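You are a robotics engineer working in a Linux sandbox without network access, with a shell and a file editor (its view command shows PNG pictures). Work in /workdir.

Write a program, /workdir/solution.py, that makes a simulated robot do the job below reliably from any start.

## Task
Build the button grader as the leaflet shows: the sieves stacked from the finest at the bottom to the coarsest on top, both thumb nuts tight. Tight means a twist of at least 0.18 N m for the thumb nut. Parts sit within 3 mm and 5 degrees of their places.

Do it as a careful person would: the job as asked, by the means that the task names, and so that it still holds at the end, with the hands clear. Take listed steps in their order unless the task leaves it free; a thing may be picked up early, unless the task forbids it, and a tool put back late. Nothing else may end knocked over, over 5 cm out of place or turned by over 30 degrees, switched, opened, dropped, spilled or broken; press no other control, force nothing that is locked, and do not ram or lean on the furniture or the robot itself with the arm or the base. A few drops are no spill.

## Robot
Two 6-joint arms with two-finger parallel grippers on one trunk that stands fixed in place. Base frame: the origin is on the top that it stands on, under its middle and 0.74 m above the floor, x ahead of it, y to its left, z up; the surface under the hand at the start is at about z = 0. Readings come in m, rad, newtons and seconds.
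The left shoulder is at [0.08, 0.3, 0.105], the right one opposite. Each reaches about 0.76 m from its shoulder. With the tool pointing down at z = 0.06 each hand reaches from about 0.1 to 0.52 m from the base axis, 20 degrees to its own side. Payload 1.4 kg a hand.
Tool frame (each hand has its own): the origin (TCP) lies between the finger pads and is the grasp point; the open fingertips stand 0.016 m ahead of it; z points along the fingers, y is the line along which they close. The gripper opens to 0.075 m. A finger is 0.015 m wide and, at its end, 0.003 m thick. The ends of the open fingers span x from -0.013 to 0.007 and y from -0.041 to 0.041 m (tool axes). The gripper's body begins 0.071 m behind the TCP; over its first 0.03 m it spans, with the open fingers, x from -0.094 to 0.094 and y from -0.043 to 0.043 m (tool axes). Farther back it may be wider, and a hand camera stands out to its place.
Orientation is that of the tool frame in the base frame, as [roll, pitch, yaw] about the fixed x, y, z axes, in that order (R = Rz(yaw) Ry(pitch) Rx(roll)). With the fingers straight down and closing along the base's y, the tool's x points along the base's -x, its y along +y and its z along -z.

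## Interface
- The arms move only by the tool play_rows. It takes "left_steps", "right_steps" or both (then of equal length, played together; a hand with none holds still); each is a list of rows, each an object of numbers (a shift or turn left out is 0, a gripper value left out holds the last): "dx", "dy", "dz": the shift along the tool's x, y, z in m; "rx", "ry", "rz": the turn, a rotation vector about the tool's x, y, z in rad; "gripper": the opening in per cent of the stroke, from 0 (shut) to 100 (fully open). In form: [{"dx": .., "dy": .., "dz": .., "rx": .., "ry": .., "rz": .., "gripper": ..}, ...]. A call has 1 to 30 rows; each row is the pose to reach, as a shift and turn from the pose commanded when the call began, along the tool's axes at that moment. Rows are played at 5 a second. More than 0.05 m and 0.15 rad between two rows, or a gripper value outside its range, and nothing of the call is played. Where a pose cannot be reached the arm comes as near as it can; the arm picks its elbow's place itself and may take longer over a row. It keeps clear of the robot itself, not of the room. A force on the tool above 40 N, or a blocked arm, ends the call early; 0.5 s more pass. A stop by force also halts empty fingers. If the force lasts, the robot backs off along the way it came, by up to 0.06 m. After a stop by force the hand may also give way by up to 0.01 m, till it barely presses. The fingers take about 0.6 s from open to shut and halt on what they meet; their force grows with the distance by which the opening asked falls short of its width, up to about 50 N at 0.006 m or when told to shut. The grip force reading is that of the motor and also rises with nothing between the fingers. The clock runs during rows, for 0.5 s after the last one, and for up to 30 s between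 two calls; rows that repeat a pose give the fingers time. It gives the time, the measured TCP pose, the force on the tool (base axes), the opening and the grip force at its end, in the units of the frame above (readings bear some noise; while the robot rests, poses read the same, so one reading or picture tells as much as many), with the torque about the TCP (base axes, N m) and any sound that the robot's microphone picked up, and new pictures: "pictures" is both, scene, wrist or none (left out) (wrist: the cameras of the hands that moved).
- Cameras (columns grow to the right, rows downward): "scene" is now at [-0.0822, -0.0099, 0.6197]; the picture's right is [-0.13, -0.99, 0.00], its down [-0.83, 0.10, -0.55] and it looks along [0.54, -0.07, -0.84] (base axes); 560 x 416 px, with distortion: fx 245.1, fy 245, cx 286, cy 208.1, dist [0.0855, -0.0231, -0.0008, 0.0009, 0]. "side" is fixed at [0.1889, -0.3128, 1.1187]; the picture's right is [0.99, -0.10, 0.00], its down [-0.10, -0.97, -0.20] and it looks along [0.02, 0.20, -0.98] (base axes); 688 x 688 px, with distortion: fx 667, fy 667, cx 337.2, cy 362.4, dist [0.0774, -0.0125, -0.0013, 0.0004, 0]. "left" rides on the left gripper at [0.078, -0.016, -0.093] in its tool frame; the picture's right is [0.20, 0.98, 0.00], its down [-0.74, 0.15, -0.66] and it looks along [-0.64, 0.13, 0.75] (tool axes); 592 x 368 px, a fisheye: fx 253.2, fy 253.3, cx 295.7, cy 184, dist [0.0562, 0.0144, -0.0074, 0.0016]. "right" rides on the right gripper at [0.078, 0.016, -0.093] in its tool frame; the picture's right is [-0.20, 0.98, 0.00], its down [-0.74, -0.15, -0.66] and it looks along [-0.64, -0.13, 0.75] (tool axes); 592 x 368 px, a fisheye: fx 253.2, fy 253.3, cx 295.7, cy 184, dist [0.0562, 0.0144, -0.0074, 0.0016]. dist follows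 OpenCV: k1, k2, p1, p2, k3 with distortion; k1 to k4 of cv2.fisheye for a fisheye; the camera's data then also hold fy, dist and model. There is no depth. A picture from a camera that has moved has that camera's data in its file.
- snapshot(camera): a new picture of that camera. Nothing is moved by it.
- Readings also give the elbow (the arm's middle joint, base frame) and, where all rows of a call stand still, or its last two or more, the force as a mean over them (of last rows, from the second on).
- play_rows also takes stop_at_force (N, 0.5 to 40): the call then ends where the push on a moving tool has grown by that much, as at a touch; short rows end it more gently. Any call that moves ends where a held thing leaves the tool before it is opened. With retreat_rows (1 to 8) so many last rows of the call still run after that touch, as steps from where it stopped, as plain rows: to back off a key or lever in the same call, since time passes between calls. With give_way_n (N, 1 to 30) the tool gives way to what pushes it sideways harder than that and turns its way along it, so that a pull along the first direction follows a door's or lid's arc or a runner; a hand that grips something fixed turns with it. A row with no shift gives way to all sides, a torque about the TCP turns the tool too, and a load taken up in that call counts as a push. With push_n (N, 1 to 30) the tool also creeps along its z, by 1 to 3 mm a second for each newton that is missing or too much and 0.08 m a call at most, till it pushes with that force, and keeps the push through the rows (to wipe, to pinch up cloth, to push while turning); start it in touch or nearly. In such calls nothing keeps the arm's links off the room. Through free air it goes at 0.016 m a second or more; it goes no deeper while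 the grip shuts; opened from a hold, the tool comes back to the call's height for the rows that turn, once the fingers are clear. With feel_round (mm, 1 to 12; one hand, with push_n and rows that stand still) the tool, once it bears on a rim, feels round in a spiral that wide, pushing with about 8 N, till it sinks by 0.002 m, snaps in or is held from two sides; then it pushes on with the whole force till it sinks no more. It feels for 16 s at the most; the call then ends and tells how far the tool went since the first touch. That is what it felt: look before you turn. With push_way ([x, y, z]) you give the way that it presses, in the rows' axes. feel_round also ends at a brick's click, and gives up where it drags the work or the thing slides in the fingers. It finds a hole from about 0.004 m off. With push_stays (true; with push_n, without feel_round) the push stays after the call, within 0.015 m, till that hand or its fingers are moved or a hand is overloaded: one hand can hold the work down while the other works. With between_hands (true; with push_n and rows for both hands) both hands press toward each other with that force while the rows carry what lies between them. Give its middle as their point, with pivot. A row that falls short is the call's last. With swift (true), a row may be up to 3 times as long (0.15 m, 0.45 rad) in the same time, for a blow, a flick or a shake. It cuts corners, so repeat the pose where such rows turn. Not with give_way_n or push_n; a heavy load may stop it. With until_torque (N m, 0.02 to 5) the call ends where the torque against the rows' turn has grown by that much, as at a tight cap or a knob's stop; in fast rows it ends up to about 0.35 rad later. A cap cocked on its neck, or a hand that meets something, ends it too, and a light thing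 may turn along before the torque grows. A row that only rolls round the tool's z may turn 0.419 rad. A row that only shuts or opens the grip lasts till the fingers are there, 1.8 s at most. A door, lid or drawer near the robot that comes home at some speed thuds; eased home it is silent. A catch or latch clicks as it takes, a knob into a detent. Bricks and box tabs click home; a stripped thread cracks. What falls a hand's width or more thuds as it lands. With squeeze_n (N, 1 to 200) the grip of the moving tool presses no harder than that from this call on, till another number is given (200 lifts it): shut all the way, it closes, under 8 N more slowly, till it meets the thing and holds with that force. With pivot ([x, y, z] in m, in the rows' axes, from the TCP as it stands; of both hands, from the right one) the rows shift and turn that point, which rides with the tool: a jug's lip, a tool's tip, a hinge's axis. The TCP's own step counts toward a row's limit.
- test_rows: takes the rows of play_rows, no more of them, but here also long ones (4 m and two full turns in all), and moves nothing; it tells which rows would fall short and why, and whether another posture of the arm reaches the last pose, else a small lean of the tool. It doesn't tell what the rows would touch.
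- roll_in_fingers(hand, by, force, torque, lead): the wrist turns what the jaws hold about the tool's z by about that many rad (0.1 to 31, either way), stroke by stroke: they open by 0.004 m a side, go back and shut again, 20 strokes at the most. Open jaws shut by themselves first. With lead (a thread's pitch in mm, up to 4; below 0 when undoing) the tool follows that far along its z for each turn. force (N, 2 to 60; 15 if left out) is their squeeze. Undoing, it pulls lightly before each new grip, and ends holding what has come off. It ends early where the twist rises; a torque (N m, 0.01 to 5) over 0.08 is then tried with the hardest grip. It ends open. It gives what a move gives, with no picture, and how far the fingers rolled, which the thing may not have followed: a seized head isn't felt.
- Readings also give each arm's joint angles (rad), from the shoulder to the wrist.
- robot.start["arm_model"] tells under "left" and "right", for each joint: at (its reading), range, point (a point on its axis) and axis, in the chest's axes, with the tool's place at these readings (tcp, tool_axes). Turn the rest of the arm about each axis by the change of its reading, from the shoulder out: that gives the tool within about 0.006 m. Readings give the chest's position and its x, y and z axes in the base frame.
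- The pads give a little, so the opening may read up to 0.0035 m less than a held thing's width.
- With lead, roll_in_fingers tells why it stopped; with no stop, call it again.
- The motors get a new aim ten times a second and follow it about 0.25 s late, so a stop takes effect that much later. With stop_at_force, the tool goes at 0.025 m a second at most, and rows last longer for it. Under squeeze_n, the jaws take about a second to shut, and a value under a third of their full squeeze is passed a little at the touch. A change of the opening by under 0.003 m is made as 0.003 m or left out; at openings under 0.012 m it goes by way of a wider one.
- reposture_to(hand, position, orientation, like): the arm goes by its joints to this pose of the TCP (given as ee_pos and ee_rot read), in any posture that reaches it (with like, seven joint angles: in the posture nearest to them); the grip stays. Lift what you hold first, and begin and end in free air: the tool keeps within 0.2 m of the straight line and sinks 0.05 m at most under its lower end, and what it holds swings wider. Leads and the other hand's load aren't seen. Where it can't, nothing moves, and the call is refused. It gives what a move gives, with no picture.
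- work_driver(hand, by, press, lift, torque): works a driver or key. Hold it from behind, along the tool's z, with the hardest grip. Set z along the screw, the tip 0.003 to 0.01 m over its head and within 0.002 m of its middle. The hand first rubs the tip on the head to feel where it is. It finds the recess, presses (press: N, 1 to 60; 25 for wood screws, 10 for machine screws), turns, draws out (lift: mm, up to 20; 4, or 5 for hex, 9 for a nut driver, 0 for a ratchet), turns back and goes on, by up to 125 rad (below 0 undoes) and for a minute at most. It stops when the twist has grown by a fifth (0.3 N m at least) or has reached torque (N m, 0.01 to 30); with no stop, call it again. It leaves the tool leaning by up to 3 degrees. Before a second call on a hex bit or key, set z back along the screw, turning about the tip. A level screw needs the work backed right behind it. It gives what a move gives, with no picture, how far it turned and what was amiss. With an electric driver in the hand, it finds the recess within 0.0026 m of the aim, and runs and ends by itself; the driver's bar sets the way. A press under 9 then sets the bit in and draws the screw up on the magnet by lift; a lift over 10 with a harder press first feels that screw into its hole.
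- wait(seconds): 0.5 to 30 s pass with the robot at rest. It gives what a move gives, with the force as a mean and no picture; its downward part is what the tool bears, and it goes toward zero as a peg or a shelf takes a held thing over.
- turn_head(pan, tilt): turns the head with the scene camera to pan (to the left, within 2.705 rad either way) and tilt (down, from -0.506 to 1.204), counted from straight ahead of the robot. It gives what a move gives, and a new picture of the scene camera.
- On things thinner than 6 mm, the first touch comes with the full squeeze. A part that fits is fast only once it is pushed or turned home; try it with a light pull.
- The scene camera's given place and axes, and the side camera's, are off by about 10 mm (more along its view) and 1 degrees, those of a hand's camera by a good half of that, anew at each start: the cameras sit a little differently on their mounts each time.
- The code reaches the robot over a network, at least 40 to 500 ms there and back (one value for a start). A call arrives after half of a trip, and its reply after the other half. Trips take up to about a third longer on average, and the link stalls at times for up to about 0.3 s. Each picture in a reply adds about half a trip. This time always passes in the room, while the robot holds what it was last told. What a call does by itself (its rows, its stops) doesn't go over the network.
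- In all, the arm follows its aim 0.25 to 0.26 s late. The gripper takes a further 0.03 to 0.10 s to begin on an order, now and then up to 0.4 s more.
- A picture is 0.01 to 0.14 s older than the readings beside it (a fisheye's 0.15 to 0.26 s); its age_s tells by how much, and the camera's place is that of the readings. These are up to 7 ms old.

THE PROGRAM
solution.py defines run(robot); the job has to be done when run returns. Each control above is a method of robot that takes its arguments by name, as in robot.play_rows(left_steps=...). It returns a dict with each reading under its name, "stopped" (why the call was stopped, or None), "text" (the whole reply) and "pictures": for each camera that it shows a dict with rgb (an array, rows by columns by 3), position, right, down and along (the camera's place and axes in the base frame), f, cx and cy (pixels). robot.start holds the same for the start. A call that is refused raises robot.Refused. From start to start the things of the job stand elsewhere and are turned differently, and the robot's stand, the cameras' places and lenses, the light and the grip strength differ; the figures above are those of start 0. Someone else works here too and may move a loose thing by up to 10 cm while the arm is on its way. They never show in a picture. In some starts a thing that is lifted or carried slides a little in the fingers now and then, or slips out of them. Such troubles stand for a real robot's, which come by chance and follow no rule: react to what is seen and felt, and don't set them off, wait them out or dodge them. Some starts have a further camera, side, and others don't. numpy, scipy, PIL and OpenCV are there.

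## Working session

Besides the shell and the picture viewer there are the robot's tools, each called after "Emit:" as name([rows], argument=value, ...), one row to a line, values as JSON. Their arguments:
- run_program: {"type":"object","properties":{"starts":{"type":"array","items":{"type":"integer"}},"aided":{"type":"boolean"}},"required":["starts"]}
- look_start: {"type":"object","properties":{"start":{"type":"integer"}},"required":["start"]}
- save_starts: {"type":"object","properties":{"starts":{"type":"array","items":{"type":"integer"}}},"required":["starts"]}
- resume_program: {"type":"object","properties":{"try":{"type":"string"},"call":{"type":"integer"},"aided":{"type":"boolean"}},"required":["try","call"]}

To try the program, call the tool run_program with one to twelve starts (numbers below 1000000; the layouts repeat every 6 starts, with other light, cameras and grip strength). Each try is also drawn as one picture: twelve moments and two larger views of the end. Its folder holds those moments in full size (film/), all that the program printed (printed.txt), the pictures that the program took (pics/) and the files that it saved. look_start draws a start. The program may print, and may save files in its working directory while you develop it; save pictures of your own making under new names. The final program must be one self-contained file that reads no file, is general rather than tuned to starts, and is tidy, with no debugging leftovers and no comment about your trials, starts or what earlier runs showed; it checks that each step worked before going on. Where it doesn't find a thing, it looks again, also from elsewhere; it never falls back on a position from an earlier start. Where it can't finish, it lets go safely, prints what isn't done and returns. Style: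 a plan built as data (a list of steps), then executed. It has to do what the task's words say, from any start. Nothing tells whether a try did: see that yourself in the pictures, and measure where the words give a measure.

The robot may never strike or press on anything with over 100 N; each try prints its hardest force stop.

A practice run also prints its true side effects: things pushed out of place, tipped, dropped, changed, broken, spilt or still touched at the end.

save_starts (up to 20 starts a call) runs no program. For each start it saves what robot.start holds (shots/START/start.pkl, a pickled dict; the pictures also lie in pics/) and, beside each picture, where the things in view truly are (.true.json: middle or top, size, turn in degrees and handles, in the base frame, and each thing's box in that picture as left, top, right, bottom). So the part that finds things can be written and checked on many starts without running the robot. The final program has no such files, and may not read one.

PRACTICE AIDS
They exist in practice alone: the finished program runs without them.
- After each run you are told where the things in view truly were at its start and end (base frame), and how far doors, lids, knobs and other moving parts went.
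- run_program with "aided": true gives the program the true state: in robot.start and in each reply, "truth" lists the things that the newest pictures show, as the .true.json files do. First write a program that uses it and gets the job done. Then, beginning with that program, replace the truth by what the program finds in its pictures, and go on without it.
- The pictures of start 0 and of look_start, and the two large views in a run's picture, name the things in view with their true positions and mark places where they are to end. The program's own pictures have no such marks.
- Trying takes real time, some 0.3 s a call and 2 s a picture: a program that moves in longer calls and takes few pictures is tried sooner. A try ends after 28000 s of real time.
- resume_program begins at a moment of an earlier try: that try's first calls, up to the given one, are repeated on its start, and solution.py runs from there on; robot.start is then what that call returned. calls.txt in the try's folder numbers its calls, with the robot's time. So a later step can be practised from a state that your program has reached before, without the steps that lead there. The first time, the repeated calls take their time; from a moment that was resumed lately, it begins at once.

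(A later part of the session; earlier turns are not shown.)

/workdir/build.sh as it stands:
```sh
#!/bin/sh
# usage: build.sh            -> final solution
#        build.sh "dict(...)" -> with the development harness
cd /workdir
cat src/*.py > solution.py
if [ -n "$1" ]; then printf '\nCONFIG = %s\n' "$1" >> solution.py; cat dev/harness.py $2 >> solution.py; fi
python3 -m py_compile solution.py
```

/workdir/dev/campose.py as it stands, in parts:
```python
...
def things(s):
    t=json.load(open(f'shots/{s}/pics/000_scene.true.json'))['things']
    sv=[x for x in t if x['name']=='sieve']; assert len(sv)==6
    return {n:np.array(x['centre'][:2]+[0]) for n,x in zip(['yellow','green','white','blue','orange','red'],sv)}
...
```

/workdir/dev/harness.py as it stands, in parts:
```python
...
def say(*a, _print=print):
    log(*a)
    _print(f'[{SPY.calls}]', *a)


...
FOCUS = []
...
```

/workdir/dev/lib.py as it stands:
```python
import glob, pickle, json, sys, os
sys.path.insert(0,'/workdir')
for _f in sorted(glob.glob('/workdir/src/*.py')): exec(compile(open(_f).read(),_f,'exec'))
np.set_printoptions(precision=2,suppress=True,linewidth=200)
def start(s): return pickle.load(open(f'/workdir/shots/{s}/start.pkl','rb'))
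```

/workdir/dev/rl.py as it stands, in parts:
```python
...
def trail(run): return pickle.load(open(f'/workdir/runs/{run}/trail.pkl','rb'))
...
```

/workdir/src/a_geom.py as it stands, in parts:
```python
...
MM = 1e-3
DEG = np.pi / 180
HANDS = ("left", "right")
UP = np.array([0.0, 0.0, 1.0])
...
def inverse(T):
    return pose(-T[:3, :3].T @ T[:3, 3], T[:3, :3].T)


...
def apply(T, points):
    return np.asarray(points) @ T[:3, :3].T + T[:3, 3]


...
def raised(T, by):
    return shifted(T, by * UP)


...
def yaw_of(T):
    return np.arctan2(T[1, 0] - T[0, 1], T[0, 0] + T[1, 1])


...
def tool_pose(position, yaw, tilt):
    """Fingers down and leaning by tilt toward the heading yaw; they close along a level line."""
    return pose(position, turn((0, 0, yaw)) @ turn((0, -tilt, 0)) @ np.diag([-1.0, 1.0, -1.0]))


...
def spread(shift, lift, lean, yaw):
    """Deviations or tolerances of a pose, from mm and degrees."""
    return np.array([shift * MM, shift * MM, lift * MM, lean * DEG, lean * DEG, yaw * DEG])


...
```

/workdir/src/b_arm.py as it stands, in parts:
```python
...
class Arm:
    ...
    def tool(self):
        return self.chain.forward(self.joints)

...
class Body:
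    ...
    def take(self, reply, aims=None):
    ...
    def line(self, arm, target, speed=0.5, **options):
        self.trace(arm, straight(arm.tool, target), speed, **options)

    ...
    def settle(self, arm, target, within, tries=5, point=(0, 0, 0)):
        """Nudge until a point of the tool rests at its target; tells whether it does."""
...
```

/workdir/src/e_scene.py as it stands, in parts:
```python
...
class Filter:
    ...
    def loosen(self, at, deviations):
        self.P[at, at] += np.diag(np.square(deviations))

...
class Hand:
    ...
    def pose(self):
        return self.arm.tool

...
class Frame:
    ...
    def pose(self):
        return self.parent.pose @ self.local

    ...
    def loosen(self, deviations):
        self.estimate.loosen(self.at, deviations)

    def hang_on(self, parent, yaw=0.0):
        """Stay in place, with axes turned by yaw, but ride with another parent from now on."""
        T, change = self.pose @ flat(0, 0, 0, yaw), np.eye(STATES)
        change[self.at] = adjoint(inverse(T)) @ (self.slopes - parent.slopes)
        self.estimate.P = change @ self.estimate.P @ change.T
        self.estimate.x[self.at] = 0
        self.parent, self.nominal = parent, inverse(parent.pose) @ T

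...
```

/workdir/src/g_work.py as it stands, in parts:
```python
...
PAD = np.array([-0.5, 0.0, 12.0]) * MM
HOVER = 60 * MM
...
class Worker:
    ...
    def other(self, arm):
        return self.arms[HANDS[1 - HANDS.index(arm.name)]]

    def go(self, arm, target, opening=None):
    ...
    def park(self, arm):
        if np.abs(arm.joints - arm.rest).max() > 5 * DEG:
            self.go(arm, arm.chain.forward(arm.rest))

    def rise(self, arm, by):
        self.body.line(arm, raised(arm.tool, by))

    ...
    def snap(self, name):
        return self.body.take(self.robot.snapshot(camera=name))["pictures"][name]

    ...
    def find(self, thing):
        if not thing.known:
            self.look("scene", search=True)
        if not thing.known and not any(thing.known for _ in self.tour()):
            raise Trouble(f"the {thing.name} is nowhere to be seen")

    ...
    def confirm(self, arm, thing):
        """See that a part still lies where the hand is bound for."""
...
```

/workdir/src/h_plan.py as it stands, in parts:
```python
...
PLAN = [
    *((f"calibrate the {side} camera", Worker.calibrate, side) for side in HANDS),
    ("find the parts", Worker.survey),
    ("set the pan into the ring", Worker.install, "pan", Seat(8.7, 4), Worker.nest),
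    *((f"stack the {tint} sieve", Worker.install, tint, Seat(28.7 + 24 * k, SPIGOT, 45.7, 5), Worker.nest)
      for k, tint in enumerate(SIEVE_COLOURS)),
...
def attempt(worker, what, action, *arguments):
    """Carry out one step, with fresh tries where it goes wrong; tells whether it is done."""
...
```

```bash
cd /workdir && cat src/e_scene.py
```

```text
# ---------------------------------------------------------------- where everything is

STATES = 6 * 21
FOUND = 0.45
STARTS = np.random.default_rng(0).normal(size=(100, 8))
OFFSET_SPREAD = np.array([1.0, 2.0, 3.0, 3.0, 2.5, 2.5]) * DEG
PLAY_SPREAD = np.array([0.22, 0.25, 0.35, 0.4, 0.35, 0.4]) * DEG
TABLE_FROM, TABLE_TO, CELL = np.array([0.0, -0.72]), np.array([0.7, 0.72]), 2 * MM


class Filter:
    """A Kalman filter whose state is handed out in blocks of six."""

    def __init__(self):
        self.x, self.P, self.used = np.zeros(STATES), np.zeros((STATES, STATES)), 0

    def allot(self, deviations):
        at = slice(self.used, self.used + 6)
        self.used += 6
        self.loosen(at, deviations)
        return at

    def loosen(self, at, deviations):
        self.P[at, at] += np.diag(np.square(deviations))

    def fade(self, at, kept, deviations):
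        self.x[at] *= kept
        self.P[at] *= np.reshape(kept, (-1, 1))
        self.P[:, at] *= kept
        self.loosen(at, deviations * np.sqrt(1 - np.square(kept)))

    def whiten(self, slopes):
        """How slopes @ state, and the whole state, follow from six independent unknowns of deviation 1."""
        shared = self.P @ slopes.T
        variances, axes = np.linalg.eigh(slopes @ shared)
        deviations = np.sqrt(np.maximum(variances, 1e-12))
        return axes * deviations, shared @ axes / deviations


class Ground:
    pose = np.eye(4)
    slopes = np.zeros((6, STATES))


class Hand:
    """The true place of an arm's tool: its readings, a constant offset of each joint, and a play that comes and goes."""

    def __init__(self, estimate, arm):
        self.arm = arm
        self.offset, self.play = estimate.allot(OFFSET_SPREAD), estimate.allot(PLAY_SPREAD)
        arm.offset, arm.play = estimate.x[self.offset], estimate.x[self.play]

    @property
    def pose(self):
        return self.arm.tool

    @property
    def slopes(self):
        T, J = (a[0] for a in self.arm.chain.jacobian(self.arm.joints))
        slopes = np.zeros((6, STATES))
        slopes[:, self.offset] = slopes[:, self.play] = adjoint(pose(T[:3, 3])) @ J
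        return slopes


class Frame:
    """A pose that is estimated relative to a parent."""

    def __init__(self, estimate):
        self.estimate, self.at = estimate, estimate.allot(np.zeros(6))
        self.parent, self.nominal = None, np.eye(4)

    @property
    def local(self):
        return self.nominal @ twist(self.estimate.x[self.at])

    @property
    def pose(self):
        return self.parent.pose @ self.local

    @property
    def slopes(self):
        slopes = self.parent.slopes.copy()
        slopes[:, self.at] += adjoint(self.pose)
        return slopes

    def put(self, parent, local, deviations):
        self.parent, self.nominal = parent, local
        self.estimate.fade(self.at, np.zeros(6), deviations)

    def loosen(self, deviations):
        self.estimate.loosen(self.at, deviations)

    def hang_on(self, parent, yaw=0.0):
        """Stay in place, with axes turned by yaw, but ride with another parent from now on."""
        T, change = self.pose @ flat(0, 0, 0, yaw), np.eye(STATES)
        change[self.at] = adjoint(inverse(T)) @ (self.slopes - parent.slopes)
        self.estimate.P = change @ self.estimate.P @ change.T
        self.estimate.x[self.at] = 0
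        self.parent, self.nominal = parent, inverse(parent.pose) @ T

    def expect(self, local, deviations):
        """Take it as known that the pose is near this one."""
        shared = self.estimate.P[:, self.at]
        gain = shared @ np.linalg.inv(shared[self.at] + np.diag(np.square(deviations)))
        self.estimate.x += gain @ twist_of(inverse(self.local) @ local)
        self.estimate.P -= gain @ shared.T


class Camera(Frame):
    def __init__(self, estimate):
        super().__init__(estimate)
        self.cast = np.zeros(2, np.float32)


class Thing(Frame):
    def __init__(self, estimate, name, shape):
        super().__init__(estimate)
        self.name, self.shape, self.known = name, shape, False


class Fingers:
    """The edges of a hand's own fingers, by which its camera is calibrated."""

    EDGES = np.array([[[[6.6, -2.8, 15.3], [7.0, -7.5, -11.6]], [[7.0, -7.5, -11.6], [7.1, -25.5, -54.0]],
                       [[7.1, -25.5, -54.0], [6.1, -25.8, -61.1]], [[-4.2, 0.7, 16.1], [-52.8, -2.5, -38.4]]],
                      [[[7.0, 3.5, 12.3], [7.4, 7.4, -11.9]], [[7.4, 7.4, -11.9], [7.0, 23.3, -49.1]],
                       [[7.0, 23.3, -49.1], [5.8, 24.2, -68.5]], [[-4.1, -0.5, 15.2], [-52.5, 2.4, -38.6]]]]) * MM
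    HULLS = [np.array([[7, 0, 16], [7, 3, 16], [-4, 0, 16], [-4, 3, 16], [7, 7.5, -12], [7, 0, -12], [-30, 0, -12], [-30, 7.5, -12]]) * MM,
             np.array([[7, 7.5, -12], [7, 0, -12], [-30, 0, -12], [7, 26, -54], [7, 26, -71], [7, 0, -71], [-53, 0, -38],
                       [-95, 0, -56], [-60, 0, -71], [-50, 26, -60]]) * MM]
    PLATE = np.array([[7, -62, -65], [7, 62, -65], [7, -62, -95], [7, 62, -95], [-60, -62, -65], [-60, 62, -65]]) * MM
    ORIGIN = np.array([-1.4, 0, 0]) * MM

    def __init__(self, hand):
        self.hand, self.shape = hand, self

    @property
    def pose(self):
        return self.hand.pose

    @property
    def slopes(self):
        return self.hand.slopes

    def outline(self, eye):
        arm, rows = self.hand.arm, []
        for way, edges in zip((-1, 1), self.EDGES):
            for (a, b), count, out in zip(edges, (8, 14, 4, 14), (way, way, way, -way)):
                rows += [[p + (0, way * arm.opening / 2, 0), (b - a) / count, (0, out, 0)] for p in between(0.85 * a + 0.15 * b, 0.15 * a + 0.85 * b, count)]
        rows = np.array(rows) * (1, arm.side, 1)
        return rows[:, 0] + self.ORIGIN, rows[:, 1], rows[:, 2], np.tile(np.r_[COLOURS["finger"], FINGER], (len(rows), 1))

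    def hulls(self):
        return [self.PLATE] + [(hull + self.ORIGIN + (0, self.hand.arm.opening / 2, 0)) * (1, way, 1) for hull in self.HULLS for way in (-1, 1)]


class Trace:
    """The part of a thing's outline that a view should show."""

    def __init__(self, view, thing, others):
        T, C = thing.pose, view.camera.pose
        points, steps, outs, marks = thing.shape.outline(apply(inverse(T), C[:3, 3]))
        points = apply(T, points)
        pixels, slopes = view.lens.slopes(apply(inverse(C), points))
        slopes = slopes @ C[:3, :3].T
        along, out = (np.einsum("nkj,nj->nk", slopes, v @ T[:3, :3].T) for v in (steps, outs))
        normals = unit(along[:, ::-1] * (1, -1))
        normals *= np.sign((normals * out).sum(1, keepdims=True))
        push = np.einsum("nk,nkj->nj", normals, slopes)
        sharp = (marks[:, 7] != CREASE) | (norm(push) * MM > 0.8)
        keep = sharp & view.shows(pixels) & ~hidden(C[:3, 3], points, others)
        self.pixels, self.normals, self.marks = pixels[keep], normals[keep], marks[keep]
        self.rows = np.hstack([push, np.cross(points, push)])[keep]
        self.weights = (np.minimum(1.0, norm(along) / 4) * np.where(points[:, 2] < 1.5 * MM, 0.15, 1.0))[keep]
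        self.share = keep.sum() / sharp.sum()
        self.slopes = thing.slopes - view.camera.slopes


def consensus(rows, guess, spots, worth, weights, reach):
    """From several starts, the unknowns that put rows @ unknowns on the best of the spots round a guess.

    Gives them, their covariance, and the share of the rows that have found an edge."""
    share, spots, eye = weights / weights.sum(), spots + guess[:, None], np.eye(rows.shape[1])
    weights = share * min(weights.sum(), 16.0) / 0.35 ** 2
    scatter = np.linalg.cholesky(np.linalg.inv(eye + rows.T @ (share[:, None] * rows) * (4.0 / reach) ** 2))
    unknowns = np.linalg.solve(eye + rows.T @ (weights[:, None] * rows), rows.T @ (weights * guess))
    unknowns = unknowns + np.vstack([0 * eye[0], STARTS[:int(8 * max(0, reach - 3))] @ scatter.T])
    for width in np.geomspace(max(0.8, reach / 4), 0.8, 6):
        misses = spots - (unknowns @ rows.T)[..., None]
        fits = worth / (1 + (misses / width) ** 2)
        nearest = fits.argmax(2)[..., None]
        fit, miss = (np.take_along_axis(a, nearest, 2)[..., 0] for a in (fits, misses))
        pulls = weights * np.sqrt(fit) / (1 + (miss / width) ** 2) * (0.8 / width) ** 2
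        certainty = eye + np.einsum("kn,ni->kin", pulls, rows) @ rows
        step = np.linalg.solve(certainty, ((pulls * miss) @ rows - unknowns)[..., None])[..., 0]
        unknowns = unknowns + step
    best = np.argmax(60 * fit @ share - 0.5 * (unknowns ** 2).sum(1))
    return unknowns[best], np.linalg.inv(certainty[best]), ((fit[best] > 0) & (np.abs(miss[best]) < 1.2)) @ share


def hidden(eye, points, things):
    blocked = np.zeros(len(points), bool)
    for thing in things:
        T = inverse(thing.pose)
        blocked |= thing.shape.blocks(apply(T, eye), apply(T, points))
    return blocked


class Scene:
    """Keeps the cameras' calibration and the parts' poses, and fits them to the outlines in pictures."""

    def __init__(self, arms):
        self.estimate = Filter()
        self.hands = {name: Hand(self.estimate, arm) for name, arm in arms.items()}
        self.cameras = {name: Camera(self.estimate) for name in HANDS + ("scene",)}
        for name, hand in self.hands.items():
            self.cameras[name].put(hand, hand.arm.mount, spread(6, 10, 0.7, 0.7))
        shapes = {"base": BASE, **SIEVES, "bar": BAR, "lid": LID, "pan": PAN,
                  "left nut": NUT, "right nut": NUT, "left washer": WASHER, "right washer": WASHER}
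        self.things = {name: Thing(self.estimate, name, shape) for name, shape in shapes.items()}
        self.base = self.things["base"]

    def moved(self, arm, travel):
        play = self.hands[arm.name].play
        self.estimate.fade(play, np.exp(-travel / (20 * DEG)), PLAY_SPREAD)
        self.estimate.loosen(play, 0.5 * np.minimum(travel, BACKLASH + 0.05 * DEG))

    def sort_pairs(self):
        """Name the two washers and the two nuts by the sides on which they lie."""
        for kind in ("washer", "nut"):
            names = [f"{side} {kind}" for side in HANDS]
            pair = sorted((self.things[name] for name in names), key=lambda t: (self.base.pose - t.pose)[1, 3] if t.known else 0.0)
            for name, thing in zip(names, pair):
                self.things[name], thing.name = thing, name

    def known(self):
        return [thing for thing in self.things.values() if thing.known]

    def placed(self):
        return [thing for thing in self.things.values() if thing.parent is not None]

    def view(self, name, picture):
        camera = self.cameras[name]
        if name == "scene":
            given = pose(picture["position"], nearest_rotation(np.column_stack([picture[k] for k in ("right", "down", "along")])))
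            if camera.parent is None or not np.allclose(given, camera.nominal, atol=MM):
                camera.put(Ground, given, spread(8, 14, 0.9, 0.9))
        view = View(picture, camera)
        for other, hand in self.hands.items():
            centres, radii = balls(hand.arm, hand.arm.joints, hand.arm.opening)
            if other == name:
                for hull in Fingers(hand).hulls():
                    view.cover_hull(apply(inverse(camera.local), hull), 3)
            own = ARM_BALLS if other == name else slice(None)
            view.cover_balls(centres[0, own], radii[own] + 4 * MM)
        view.expose()
        return view

    def in_front(self, view, thing):
        """The other things that may hide some of this one."""
        eye = view.camera.pose[:3, 3]

        def cone(t):
            middle = apply(t.pose, UP * t.shape.height / 2) - eye
            size = np.hypot(t.shape.radius, t.shape.height / 2)
            return unit(middle), np.arcsin(size / norm(middle)) if size < norm(middle) else np.pi

        way, width = cone(thing)
        return [t for t in self.known() if t is not thing and np.arccos(np.clip(cone(t)[0] @ way, -1, 1)) < width + cone(t)[1]]

    def best_shift(self, view, trace, radius):
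        step = max(1.5, radius / 9)
        shifts = step * np.mgrid[-9:10, -9:10].reshape(2, -1).T
        shifts = shifts[norm(shifts) <= radius]
        some = slice(None, None, 1 + len(trace.pixels) // 70)
        pixels = trace.pixels[some] + shifts[:, None]
        score = (view.contrast(pixels, trace.normals[some], trace.marks[some], max(1.5, 0.7 * step)) * view.shows(pixels)) @ trace.weights[some]
        return shifts[np.argmax(score * (1 - 0.2 * (norm(shifts) / radius) ** 2))], step

    def align(self, view, thing, others, reaches, shift=np.zeros(2)):
        """Fit the state to a thing's edges; gives the share of them that is there, and the change of the covariance."""
        x = self.estimate.x
        prior = x.copy()
        for reach in reaches:
            trace = Trace(view, thing, others)
            if len(trace.pixels) < 8:
                return 0.0, 0.0
            root, effect = self.estimate.whiten(trace.slopes)
            spots, worth = view.edges(trace.pixels + shift, trace.normals, trace.marks, reach)
            guess, shift = trace.rows @ trace.slopes @ (x - prior) + trace.normals @ shift, np.zeros(2)
            blurs = 0.3 * np.stack([trace.marks[:, 7] != CREASE, trace.marks[:, 7] == CREASE], 1)
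            unknowns, doubt, support = consensus(np.c_[trace.rows @ root, blurs], guess, spots, worth, trace.weights, reach)
            x[:] = prior + effect @ unknowns[:6]
        return support, effect @ (np.eye(6) - doubt[:6, :6]) @ effect.T

    def resemblance(self, view, thing, others):
        """How well the faces of a thing have their colours, at the worst."""
        T, eye, worst = thing.pose, view.camera.pose[:3, 3], 1.0
        for solid in thing.shape.solids:
            points = apply(T, solid.face)
            pixels = view.pixels(points)
            seen = view.shows(pixels) & ~hidden(eye, points, others + [thing])
            if seen.mean() > 0.4 and solid.top < 0.1:
                worst = min(worst, view.likeness(sample(view.rgb, pixels[seen]), solid.tint).mean())
        return worst

    def has_its_floor(self, view, thing):
        """The pan and the white sieve differ in little but the mesh."""
        if thing.shape not in (PAN, SIEVES["white"]):
            return True
        points = apply(thing.pose, np.vstack([circle(r * MM, 6 * MM, r) for r in (15, 25, 35)]))
        pixels = view.pixels(points)
        seen = view.shows(pixels) & ~hidden(view.camera.pose[:3, 3], points, self.in_front(view, thing) + [thing])
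        steps = np.diff(np.log(sample(view.rgb, pixels).sum(-1) + 10))[seen[1:] & seen[:-1]]
        return len(steps) > 15 and (steps.std() < 0.09) == (thing.shape is PAN)

    def match(self, view, thing, widest=60.0, keep=True):
        """Look for a thing where it should be; gives a score from 0 to 1, or None if the view cannot show it."""
        others = self.in_front(view, thing)
        trace = Trace(view, thing, others)
        if trace.weights.sum() < 3.5 or len(trace.pixels) < 10:
            return None
        scatter = trace.rows @ trace.slopes
        radius = min(widest, 2 + 3.5 * np.sqrt(((scatter @ self.estimate.P) * scatter).sum(1).mean()))
        shift, step = self.best_shift(view, trace, radius)
        prior = self.estimate.x.copy()
        support, change = self.align(view, thing, others, [min(radius, 4 + np.ptp(trace.pixels, axis=0).max() / 16, 16.0), 3.0, 2.0], shift)
        score = support * min(1.0, 2.5 * self.resemblance(view, thing, others))
        if keep and score > FOUND:
            self.estimate.P -= change
        else:
            self.estimate.x[:] = prior
        return score if score > FOUND or trace.share > 0.5 else None

    def built(self):
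        """The base, what is on it, and what the hands hold."""
        return [thing for thing in self.known() if thing is self.base or thing.parent is not Ground]

    def observe(self, view, things):
        """Fit those of the things that a view shows; gives their scores."""
        scores = {thing: self.match(view, thing) for thing in things}
        return {thing: score for thing, score in scores.items() if score is not None}

    def inspect(self, view, search):
        """Fit all that a view shows, and seek the loose things that are gone from their places, or all that are lost."""
        scores, eye = self.observe(view, self.known()), view.camera.pose[:3, 3]
        gone = [thing for thing, score in scores.items()
                if score < 0.25 and thing not in self.built() and unit(eye - thing.pose[:3, 3])[2] > 0.5]
        for thing in gone:
            self.lose(thing)
        for thing in self.things.values():
            if not thing.known and (search or thing in gone):
                scores[thing] = self.search(view, thing)
        return scores

    def drift(self):
        """Allow for what may have shifted since the last look."""
        for thing in self.known():
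            if thing is self.base:
                thing.loosen(spread(0.15, 0.0, 0.0, 0.05))
            elif thing.parent is Ground:
                thing.loosen(spread(0.3, 0.0, 0.0, 0.2 * bool(thing.shape.period)))

    def lose(self, thing):
        """Mark a thing as to be sought; till it is found, its last place counts as taken."""
        thing.put(Ground, flat(*thing.pose[:2, 3], 0.0, yaw_of(thing.pose)), np.zeros(6))
        thing.known = False

    def calibrate(self, name, picture):
        """Fit a hand camera's mount to the fingers, seen against a plain background."""
        view, prior = View(picture, self.cameras[name]), self.estimate.x.copy()
        view.expose()
        support, change = self.align(view, Fingers(self.hands[name]), [], [36.0, 28.0, 20.0, 12.0, 8.0, 5.0, 3.0, 2.0])
        if support > 0.7:
            self.estimate.P -= change
        else:
            self.estimate.x[:] = prior
        return support

    def plan_view(self, view, height):
        """The picture as seen from above at a height, and the cells of it that nothing known takes up."""
        grid = np.stack(np.meshgrid(*(np.arange(a, b, CELL) for a, b in zip(TABLE_FROM, TABLE_TO)), [height], indexing="ij"), -1)[:, :, 0]
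        pixels, eye = view.pixels(grid), view.camera.pose[:3, 3]
        free = view.clear.copy()
        for thing in self.known():
            for solid in thing.shape.solids:
                hull = np.clip(view.pixels(apply(thing.pose, solid.creases[::3, 0])), -4000, 4000)
                cv2.fillConvexPoly(free, cv2.convexHull(np.round(hull).astype(np.int32)), 0)
        usable = (norm(grid[..., :2] - eye[:2]) < 2.5 * (eye[2] - height)) & (norm(grid[..., :2]) > 0.08)
        for hand in self.hands.values():
            usable &= (np.abs(grid[..., :2] - hand.arm.chain.foot) > (0.05, 0.115)).any(-1)
        return grid, sample(view.rgb, pixels), (sample(free, np.round(pixels)) > 0) & usable

    def balance(self, view):
        """Take a camera's colour cast from the table top."""
        _, rgb, free = self.plan_view(view, 0.0)
        off = hue_of(rgb[free]) - TABLE_HUE
        off = off[norm(off) < 0.045]
        if len(off) > 2000:
            view.camera.cast = np.median(off, axis=0).astype(np.float32)

    def candidates(self, view, shape, count=3):
        solid = shape.solids[0]
        grid, rgb, free = self.plan_view(view, solid.top)
        likeness = (view.likeness(rgb, solid.tint) * free).astype(np.float32)
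        reach = int(shape.radius / CELL) + 10
        around = np.stack(np.meshgrid(*[np.arange(-reach, reach + 1) * CELL] * 2, [solid.top - HAIR], indexing="ij"), -1)[:, :, 0]
        yaws, scores = np.arange(0, shape.period + 1e-3, 7.5 * DEG), []
        for yaw in yaws:
            distance = solid.distance(apply(flat(0, 0, 0, -yaw), around))
            face, halo = distance < 0.5 * MM, (distance > 6 * MM) & (distance < 16 * MM)
            scores.append(cv2.filter2D(likeness, -1, face / face.sum() - 0.8 * halo / halo.sum(), borderType=cv2.BORDER_CONSTANT))
        border = (distance > 4 * MM) & (norm(around[..., :2]) > shape.solids[0].face[:, 0].max() * (not shape.period))
        table, seen = (cv2.filter2D(layer.astype(np.float32), -1, border / border.sum(), borderType=cv2.BORDER_CONSTANT)
                       for layer in (view.likeness(rgb, COLOURS["table"]) * free, free))
        score, found = np.max(scores, axis=0) * (table > 0.35 * seen + 0.08), []
        while len(found) < count and score.max() > 0.12:
            at = np.unravel_index(score.argmax(), score.shape)
            found.append(flat(*grid[at][:2], 0.0, yaws[np.argmax([s[at] for s in scores])]))
            score[norm(grid - grid[at]) < 0.02] = 0
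        return found

    def search(self, view, thing):
        """Look for a lost thing all over the table; gives the score with which it was found, or 0."""
        best, vague = (0.6, None), spread(25, 0.1, 0.1, 6 if thing.shape.period else 0)
        parent, local = thing.parent, thing.local
        for guess in self.candidates(view, thing.shape):
            thing.put(Ground, guess, vague)
            if self.has_its_floor(view, thing):
                chance = 1.4 / max(4.0, Trace(view, thing, self.in_front(view, thing)).weights.sum())
                best = max(best, ((self.match(view, thing, 8.0, keep=False) or 0.0) - chance, guess), key=lambda b: b[0])
        if best[1] is None:
            thing.put(parent, local, np.zeros(6))
            return 0.0
        thing.put(Ground, best[1], vague)
        thing.known = True
        return self.match(view, thing, 8.0) or 0.0
```

```bash
cd /workdir && ls runs | tail -20 && cat lg.sh && grep -n "STEP 12" -A60 runs/021_start1/log.txt | cut -c1-220 | head -90; ls dev
```

```text
006_start0
006_start3
007_start0
008_start0
009_start0
010_start0
011_start0
012_start0
013_start0
014_start0
015_start0
016_start0
017_start0
018_start0
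019_start1
019_start2
019_start4
020_start0
020_start3
021_start1
#!/bin/sh
# lg.sh RUN [from,to] : condensed log
sed -n "${2:-1,\$}p" /workdir/runs/$1/log.txt | sed -E 's/ +/ /g' | cut -c1-${W:-260}
96:[983 1574s] STEP 12 put the left washer on t=1574 pics=89 cpu=27 real=710
97-[983 1574s]    chose 4.78 left 145.0 [-7.3  0.0 17.0  0.0  0.0  0.0]
98-[987 1587s]    look left left washer:0.93 | base [-6.1 -5.8  0.6] tilt 0.1/0 yaw -0.6; left washer [ -1.8 -10.7  -0.4] tilt 0.2/0;
99-[990 1591s]    look left left washer:0.91 | base [-5.8 -5.5  0.6] tilt 0.1/0 yaw -0.6; left washer [ -4.2 -13.8  -0.5] tilt 0.2/0;
100-[993 1594s]    look left left washer:0.92 | base [-5.8 -5.5  0.6] tilt 0.1/0 yaw -0.6; left washer [ -4.3 -13.9  -0.5] tilt 0.2/0;
101-[996 1603s] Trying to put the left washer on: the fingers missed the left washer.
102-[997 1605s]    chose 4.9 left 140.0 [-8.1  0.0 16.4  0.0  0.0  0.0]
103-[1000 1609s]    look left left washer:0.91 | base [-5.8 -5.4  0.6] tilt 0.1/0 yaw -0.6; left washer [ -8.1 -13.6  -0.5] tilt 0.2/0;
104-[1003 1612s]    look left left washer:0.95 | base [-5.8 -5.4  0.6] tilt 0.1/0 yaw -0.6; left washer [ -5.2 -13.3  -0.5] tilt 0.2/0;
105-[1006 1616s]    look left left washer:0.93 | base [-5.8 -5.4  0.6] tilt 0.1/0 yaw -0.7; left washer [ -4.7 -13.5  -0.5] tilt 0.2/0;
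106-[1010 1626s] Trying to put the left washer on: the fingers missed the left washer.
107-[1011 1628s]    chose 4.91 left 145.0 [-7.3  0.0 17.0  0.0  0.0  0.0]
108-[1014 1632s]    look left left washer:0.94 | base [-5.7 -5.4  0.6] tilt 0.1/0 yaw -0.7; left washer [-10.0 -14.1  -0.5] tilt 0.2/0;
109-[1017 1635s]    look left left washer:0.91 | base [-5.8 -5.4  0.6] tilt 0.1/0 yaw -0.7; left washer [ -5.2 -13.0  -0.5] tilt 0.3/0;
110-[1020 1638s]    look left left washer:0.92 | base [-5.7 -5.4  0.6] tilt 0.1/0 yaw -0.7; left washer [ -5.2 -13.2  -0.5] tilt 0.3/0;
111-[1023 1647s] Trying to put the left washer on: the fingers missed the left washer.
112-[1024 1649s]    chose 4.97 left 150.0 [-6.4  0.0 17.6  0.0  0.0  0.0]
113-[1027 1654s]    look left left washer:0.93 | base [-5.7 -5.4  0.6] tilt 0.1/0 yaw -0.7; left washer [ -3.7 -14.8  -0.5] tilt 0.3/0;
114-[1030 1657s]    look left left washer:0.94 | base [-5.7 -5.4  0.6] tilt 0.1/0 yaw -0.7; left washer [ -3.1 -14.9  -0.5] tilt 0.3/0;
115-[1033 1661s]    look left left washer:0.91 | base [-5.6 -5.4  0.6] tilt 0.1/0 yaw -0.7; left washer [ -2.1 -14.9  -0.5] tilt 0.3/0;
116-[1037 1671s] Trying to put the left washer on: the fingers missed the left washer.
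117-[1038 1673s]    chose 5.66 left 145.0 [-7.3  0.0 17.0  0.0  0.0  0.0]
118-[1041 1678s]    look left left washer:0.94 | base [-5.7 -5.4  0.6] tilt 0.1/0 yaw -0.7; left washer [ -4.5 -14.0  -0.5] tilt 0.3/0;
119-[1044 1682s]    look left left washer:0.91 | base [-5.7 -5.4  0.6] tilt 0.1/0 yaw -0.7; left washer [ -4.3 -13.4  -0.5] tilt 0.3/0;
120-[1047 1685s]    look left left washer:0.89 | base [-5.7 -5.4  0.6] tilt 0.1/0 yaw -0.7; left washer [ -3.6 -13.2  -0.5] tilt 0.3/0;
121-[1049 1690s] STOPPED stopped in row 5 (left hand): the force on the tool passed its limit at 40 N (the readings are from after the stop); the commanded pose is now the measured one
122-[1052 1694s]    look left  | left washer [ -8.0 -14.0  55.0] tilt 0.5/0; base [-5.7 -5.4  0.6] tilt 0.1/0 yaw -0.7;
123-[1054 1696s]    look left  | left washer [ -7.8 -14.0  55.4] tilt 0.5/0; base [-5.7 -5.4  0.6] tilt 0.1/0 yaw -0.7;
124-[1056 1697s]    look left  | left washer [ -7.7 -13.9  55.7] tilt 0.4/0; base [-5.7 -5.4  0.6] tilt 0.1/0 yaw -0.7;
125-[1056 1697s] Trying to put the left washer on: the left washer is no longer seen in the fingers.
126-[1060 1706s]    chose 5.5 left 145.0 [-7.3  0.0 17.0  0.0  0.0  0.0]
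127-[1063 1709s]    look left left washer:0.86 | base [-5.7 -5.4  0.6] tilt 0.1/0 yaw -0.7; left washer [ -4.2 -10.5  -0.5] tilt 0.0/0;
128-[1066 1713s]    look left left washer:0.88 | base [-5.7 -5.4  0.6] tilt 0.1/0 yaw -0.7; left washer [-4.3 -9.5 -0.5] tilt 0.0/0;
129-[1069 1716s]    look left left washer:0.88 | base [-5.7 -5.3  0.6] tilt 0.1/0 yaw -0.7; left washer [ -3.8 -10.3  -0.5] tilt 0.0/0;
130-[1072 1725s] Trying to put the left washer on: the fingers missed the left washer.
131-[1073 1727s]    chose 5.58 left 135.0 [-8.8  0.0 15.6  0.0  0.0  0.0]
132-[1076 1730s]    look left left washer:0.93 | base [-5.7 -5.3  0.6] tilt 0.1/0 yaw -0.7; left washer [-9.9 -9.2 -0.5] tilt 0.0/0;
133-[1079 1734s]    look left left washer:0.93 | base [-5.7 -5.3  0.6] tilt 0.1/0 yaw -0.7; left washer [-8.7 -8.7 -0.5] tilt 0.1/0;
134-[1082 1737s]    look left left washer:0.89 | base [-5.7 -5.3  0.6] tilt 0.1/0 yaw -0.7; left washer [ -7.4 -10.0  -0.5] tilt 0.1/0;
135-[1085 1746s] Trying to put the left washer on: the fingers missed the left washer.
136-[1085 1746s] STEP None let go safely t=1746 pics=113 cpu=34 real=848
137-[1087 1751s] Not done: put the left washer on; put the right washer on.
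138-[1087 1751s] END t=1751 pics=113 cpu=34 real=852
base.py
bl.py
cam0.py
campose.pkl
campose.py
cams.pkl
col.py
col2.py
dims.py
dims2.py
e1.py
e2.py
e3.py
ed.py
errfit.py
finger.pkl
finger_ba.py
fr2.py
fric.py
gauge.py
gauge2.py
harness.py
kin0.py
lib.py
lu.py
mv0.py
plot.py
rl.py
rt.py
rt2.py
rt3.py
sh.py
src_bak1
src_bak2
t1.py
t2.py
t3.py
t4.py
t5.py
t6.py
tl.py
tr.py
trk0.py
vis.py
x1.py
x2.py
xlib.py
z_exp_old.py
zm.py
```

```bash
cd /workdir && cat dev/zm.py dev/tl.py dev/ed.py dev/rl.py; python3 dev/tl.py 021_start1 990 1000 | cut -c1-260
```

```text
from rl import *
# zoomed crops round a thing: zm.py RUN thing half calls...
run,name,half=sys.argv[1],sys.argv[2],int(sys.argv[3]); L=looks(run); ims=[]; z=float(os.environ.get('Z',4))
for c in map(int,sys.argv[4:]):
    w,v,p,sc,im=replay(run,c,zoom=z,L=L,gamma=float(os.environ.get('G',0.7)))
    if os.environ.get('RAW'): im=cv2.resize((255*(p['rgb'][...,::-1]/255)**0.7).astype(np.uint8),None,fx=z,fy=z,interpolation=cv2.INTER_CUBIC)
    t=w.things[name]; u=v.pixels(apply(t.pose,UP*t.shape.height/2)); 
    im=cv2.getRectSubPix(im,(int(2*half*z),int(1.4*half*z)),tuple(float(x) for x in (u+0.5)*z)); cv2.putText(im,f"{c} {sc.get(t,0):.2f}",(10,30),0,1,(0,255,255),2); ims.append(im)
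mont(ims,int(os.environ.get('C',2)),1.0,'/workdir/view/m.png')
from rl import *
np.set_printoptions(precision=2,floatmode='fixed',suppress=True,linewidth=220)
run=sys.argv[1]; a,b=map(int,sys.argv[2:4]); st=start(0); last={}
for c,name,kw,r in trail(run):
    hand=next((h for h in HANDS if h+'_steps' in kw),None)
    if hand and a<=c<=b:
        rows=kw[hand+'_steps']; q=np.array(r[hand+'_joint angles'])[JOINTS]
        print(c,f"{r['time']:.1f}",hand[0],len(rows),'g',rows[-1].get('gripper') and round(rows[-1]['gripper']),kw.get('squeeze_n',''),'op',round(r[hand+'_opening']*1000,1),r[hand+'_grip_force'],'p',np.round(np.array(r[hand+'_ee_pos'])*1000,1).tolist(),'F',r[hand+'_wrist_force'],'T',r[hand+'_torque'][2],'dq',(q-last.get(hand,q))/DEG,(r.get('stopped') or '')[:60])
    for h in HANDS:
        if h+'_joint angles' in r: last[h]=np.array(r[h+'_joint angles'])[JOINTS]
def sub(f,a,b,n=1):
    f='/workdir/'+f; s=open(f).read(); assert s.count(a)>=1,(f,a); open(f,'w').write(s.replace(a,b) if n==0 else s.replace(a,b,n))
from vis import *
import io, time
_h=open('/workdir/dev/harness.py').read()
import lib
_ns=vars(lib); _ns['CONFIG']={}
exec(compile(_h[:_h.index('def log(')],'harness','exec'),_ns)
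thaw,freeze=_ns['thaw'],_ns['freeze']
def ck(run,call): return thaw(pickle.load(open(f'/workdir/runs/{run}/ck_{call}.pkl','rb'))[1])
def looks(run):
    out={}
    with open(f'/workdir/runs/{run}/looks.pkl','rb') as f:
        while True:
            try: d=pickle.load(f)
            except EOFError: break
            out[d['call']]=d
    return out
def trail(run): return pickle.load(open(f'/workdir/runs/{run}/trail.pkl','rb'))
def pic_of(run,d):
    if 'png' in d: return dict(d['pic'],rgb=cv2.imdecode(d['png'],1)[...,::-1].copy())
    fs=[f for f in sorted(glob.glob(f'/workdir/runs/{run}/pics/*.png')) if '/000_' not in f and '026_scene' not in f]
    return dict(d['pic'],rgb=cv2.imread(fs[sorted(looks(run)).index(d['call'])])[...,::-1].copy())
    fs=glob.glob(f"/workdir/runs/{run}/pics/{d['call']:03d}_{d['cam']}.png")
    return dict(d['pic'],rgb=cv2.imread(fs[0])[...,::-1].copy())
def replay(run,call,zoom=2,gamma=0.8,observe=True,L=None):
    d=(L or looks(run))[call]; w=thaw(d['state']); p=pic_of(run,d); v=w.scene.view(d['cam'],p)
    sc=w.scene.observe(v,w.scene.known()) if observe else {}
    return w,v,p,sc,overlay(w.scene,v,p['rgb'],zoom,gamma=gamma)
991 1593.0 l 4 g None  op 44.1 0.0 p [355.6, 387.6, 19.1] F [-0.2, 1.1, 4.5] T -0.12 dq [ 0.86  2.64  2.75 -4.58  0.69  0.40] 
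994 1596.3 l 4 g None  op 44.1 0.0 p [354.4, 386.0, 18.7] F [0.0, -1.0, -1.0] T 0.05 dq [-0.29 -0.11  0.00  0.69 -0.97 -0.29] 
995 1601.1 l 6 g 0.0 8 op 0.0 31.9 p [354.4, 386.5, 20.2] F [0.2, -0.6, 1.2] T 0.04 dq [-0.17 -0.29  0.00  0.06 -0.34  0.11] 
996 1603.4 l 6 g 59 200 op 44.4 0.1 p [354.4, 386.7, 20.3] F [0.2, -1.2, 0.0] T 0.04 dq [ 0.00  0.00 -0.06  0.00  0.00 -0.11] 
997 1605.4 l 6 g None  op 44.4 0.0 p [353.4, 386.0, 55.9] F [0.9, -1.0, -5.4] T 0.03 dq [ 0.00 -3.84 -6.13 10.54  0.00  0.11] 
998 1607.5 l 4 g 59  op 44.4 0.1 p [354.3, 388.0, 82.8] F [5.4, 1.7, 1.5] T 0.0 dq [ 0.40 -6.59  1.32 -1.03  1.20 -0.11] 
```

```bash
cd /workdir; cat dev/x2.py | head -60
```

```text
def experiment(w):
    b, arm, rng, out = w.body, w.arms['left'], np.random.default_rng(1), []
    b.line(arm, tool_pose([0.36, 0.28, 0.27], 0.0, 35 * DEG), 1.0)
    b.line(arm, tool_pose([0.33, 0.22, 0.29], -0.8, 38 * DEG), 1.0)
    q0 = arm.motors.copy()

    def play(tag, aims):
        before, lag = arm.motors, arm.lag
        b.play(arm, np.array(aims))
        out.append((tag, np.array(aims), before, lag, arm.motors))

    for sign in (1, -1):
        way = sign * np.array([1, 1, 1, 1, 1, 1.0])
        for n, D in ((1, 0.6), (2, 0.6), (2, 1.5), (4, 1.5)):
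            for rep in range(6):
                q = q0 + rng.uniform(-0.4, 0.4, 6) * DEG
                back, end = q - way * (1.3 * FRICTION_LAG + D * DEG), q + way * FRICTION_LAG
                play(('A', sign, n, D), [back, back, *between(back, end, n + 1)[1:]])
    for rows in (1, 2):
        for rep in range(2):
            for a in (1.0, 1.25, 1.5, 1.75, 2.0, 2.5):
                for sign in (1, -1):
                    m = arm.motors
                    play(('B', sign, rows, a), [m] + [m + sign * a * FRICTION_LAG] * rows + [m])
    pickle.dump(out, open('x2.pkl', 'wb'))
```

```bash
cd /workdir && RAW=1 Z=3 C=3 python3 dev/zm.py 021_start1 "left washer" 90 993 1006 1020 1033 1047 1069
```

```text
(no output)
```

View /workdir/view/m.png

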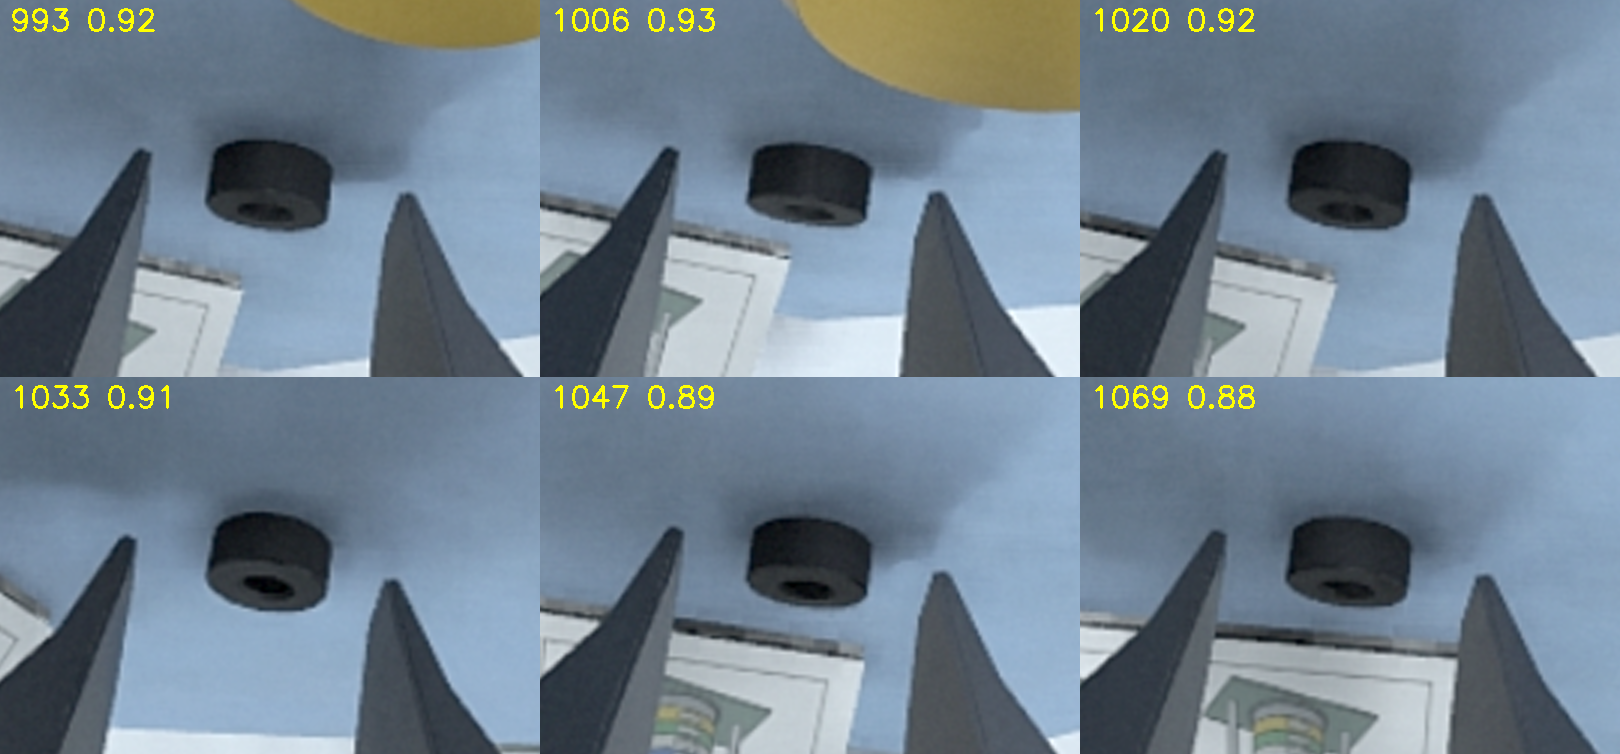

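```bash
cd /workdir && cat > dev/x3.py <<'EOF'


def experiment(w):
    for step in PLAN[:3]:
        attempt(w, *step)
    b = w.body
    for side in HANDS:
        thing, arm = w.things[side + ' washer'], w.arms[side]
        FOCUS[:] = [thing]
        w.find(thing)
        w.park(w.other(arm))
        first = True
        for tilt, ahead, height, mode in ((35, 0, 7.5, 'steps'), (35, 0, 7.5, 8), (35, 3, 6, 8), (25, 0, 6, 8), (25, 3, 6, 8), (25, 3, 6, 15), (35, 3, 6, 'pos'), (25, 3, 6, 'steps')):
            try:
                heading = np.arctan2(*(thing.pose[:2, 3] - arm.chain.foot)[::-1])
                thing.hang_on(thing.parent, heading - yaw_of(thing.pose))
                grip = tool_pose(np.array([ahead, 0, height]) * MM, 0.0, tilt * DEG) @ pose(-PAD)
                if first:
                    w.go(arm, raised(thing.pose @ grip, HOVER), 0.044)
                    w.confirm(arm, thing)
                    first = False
                b.line(arm, raised(thing.pose @ grip, 0.016))
                w.confirm(arm, thing)
                b.line(arm, thing.pose @ grip)
                w.confirm(arm, thing)
                b.settle(arm, thing.pose @ grip, spread(1.0, 1.0, 1.2, 1.5), point=PAD)
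                w.confirm(arm, thing)
                at = apply(inverse(arm.tool) @ thing.pose, UP * 0.005) / MM
                res = []
                for opening, squeeze in ([(o, 200) for o in (0.026, 0.023, 0.020, 0.017, 0.014)] if mode == 'steps' else [(0.020, 200)] if mode == 'pos' else [(0.0, mode)]):
                    z = arm.tool[2, 3]
                    b.grip(arm, opening, squeeze)
                    r = SPY.trail[-1][3]
                    res.append((round(arm.opening / MM, 1), r[side + '_grip_force'], round((arm.tool[2, 3] - z) / MM, 1)))
                    b.take(w.robot.wait(seconds=0.5))
                    w.snap(side)
                say('TEST', side, tilt, ahead, height, mode, 'at', at, res)
                b.grip(arm, 0.044)
                thing.loosen(spread(4, 0, 0, 0))
                w.rise(arm, 0.02)
            except Trouble as t:
                say('TROUBLE', t)
                w.find(thing)
                first = True
        w.rise(arm, 0.06)
EOF
./build.sh "dict()" dev/x3.py
```

```text
(no output)
```

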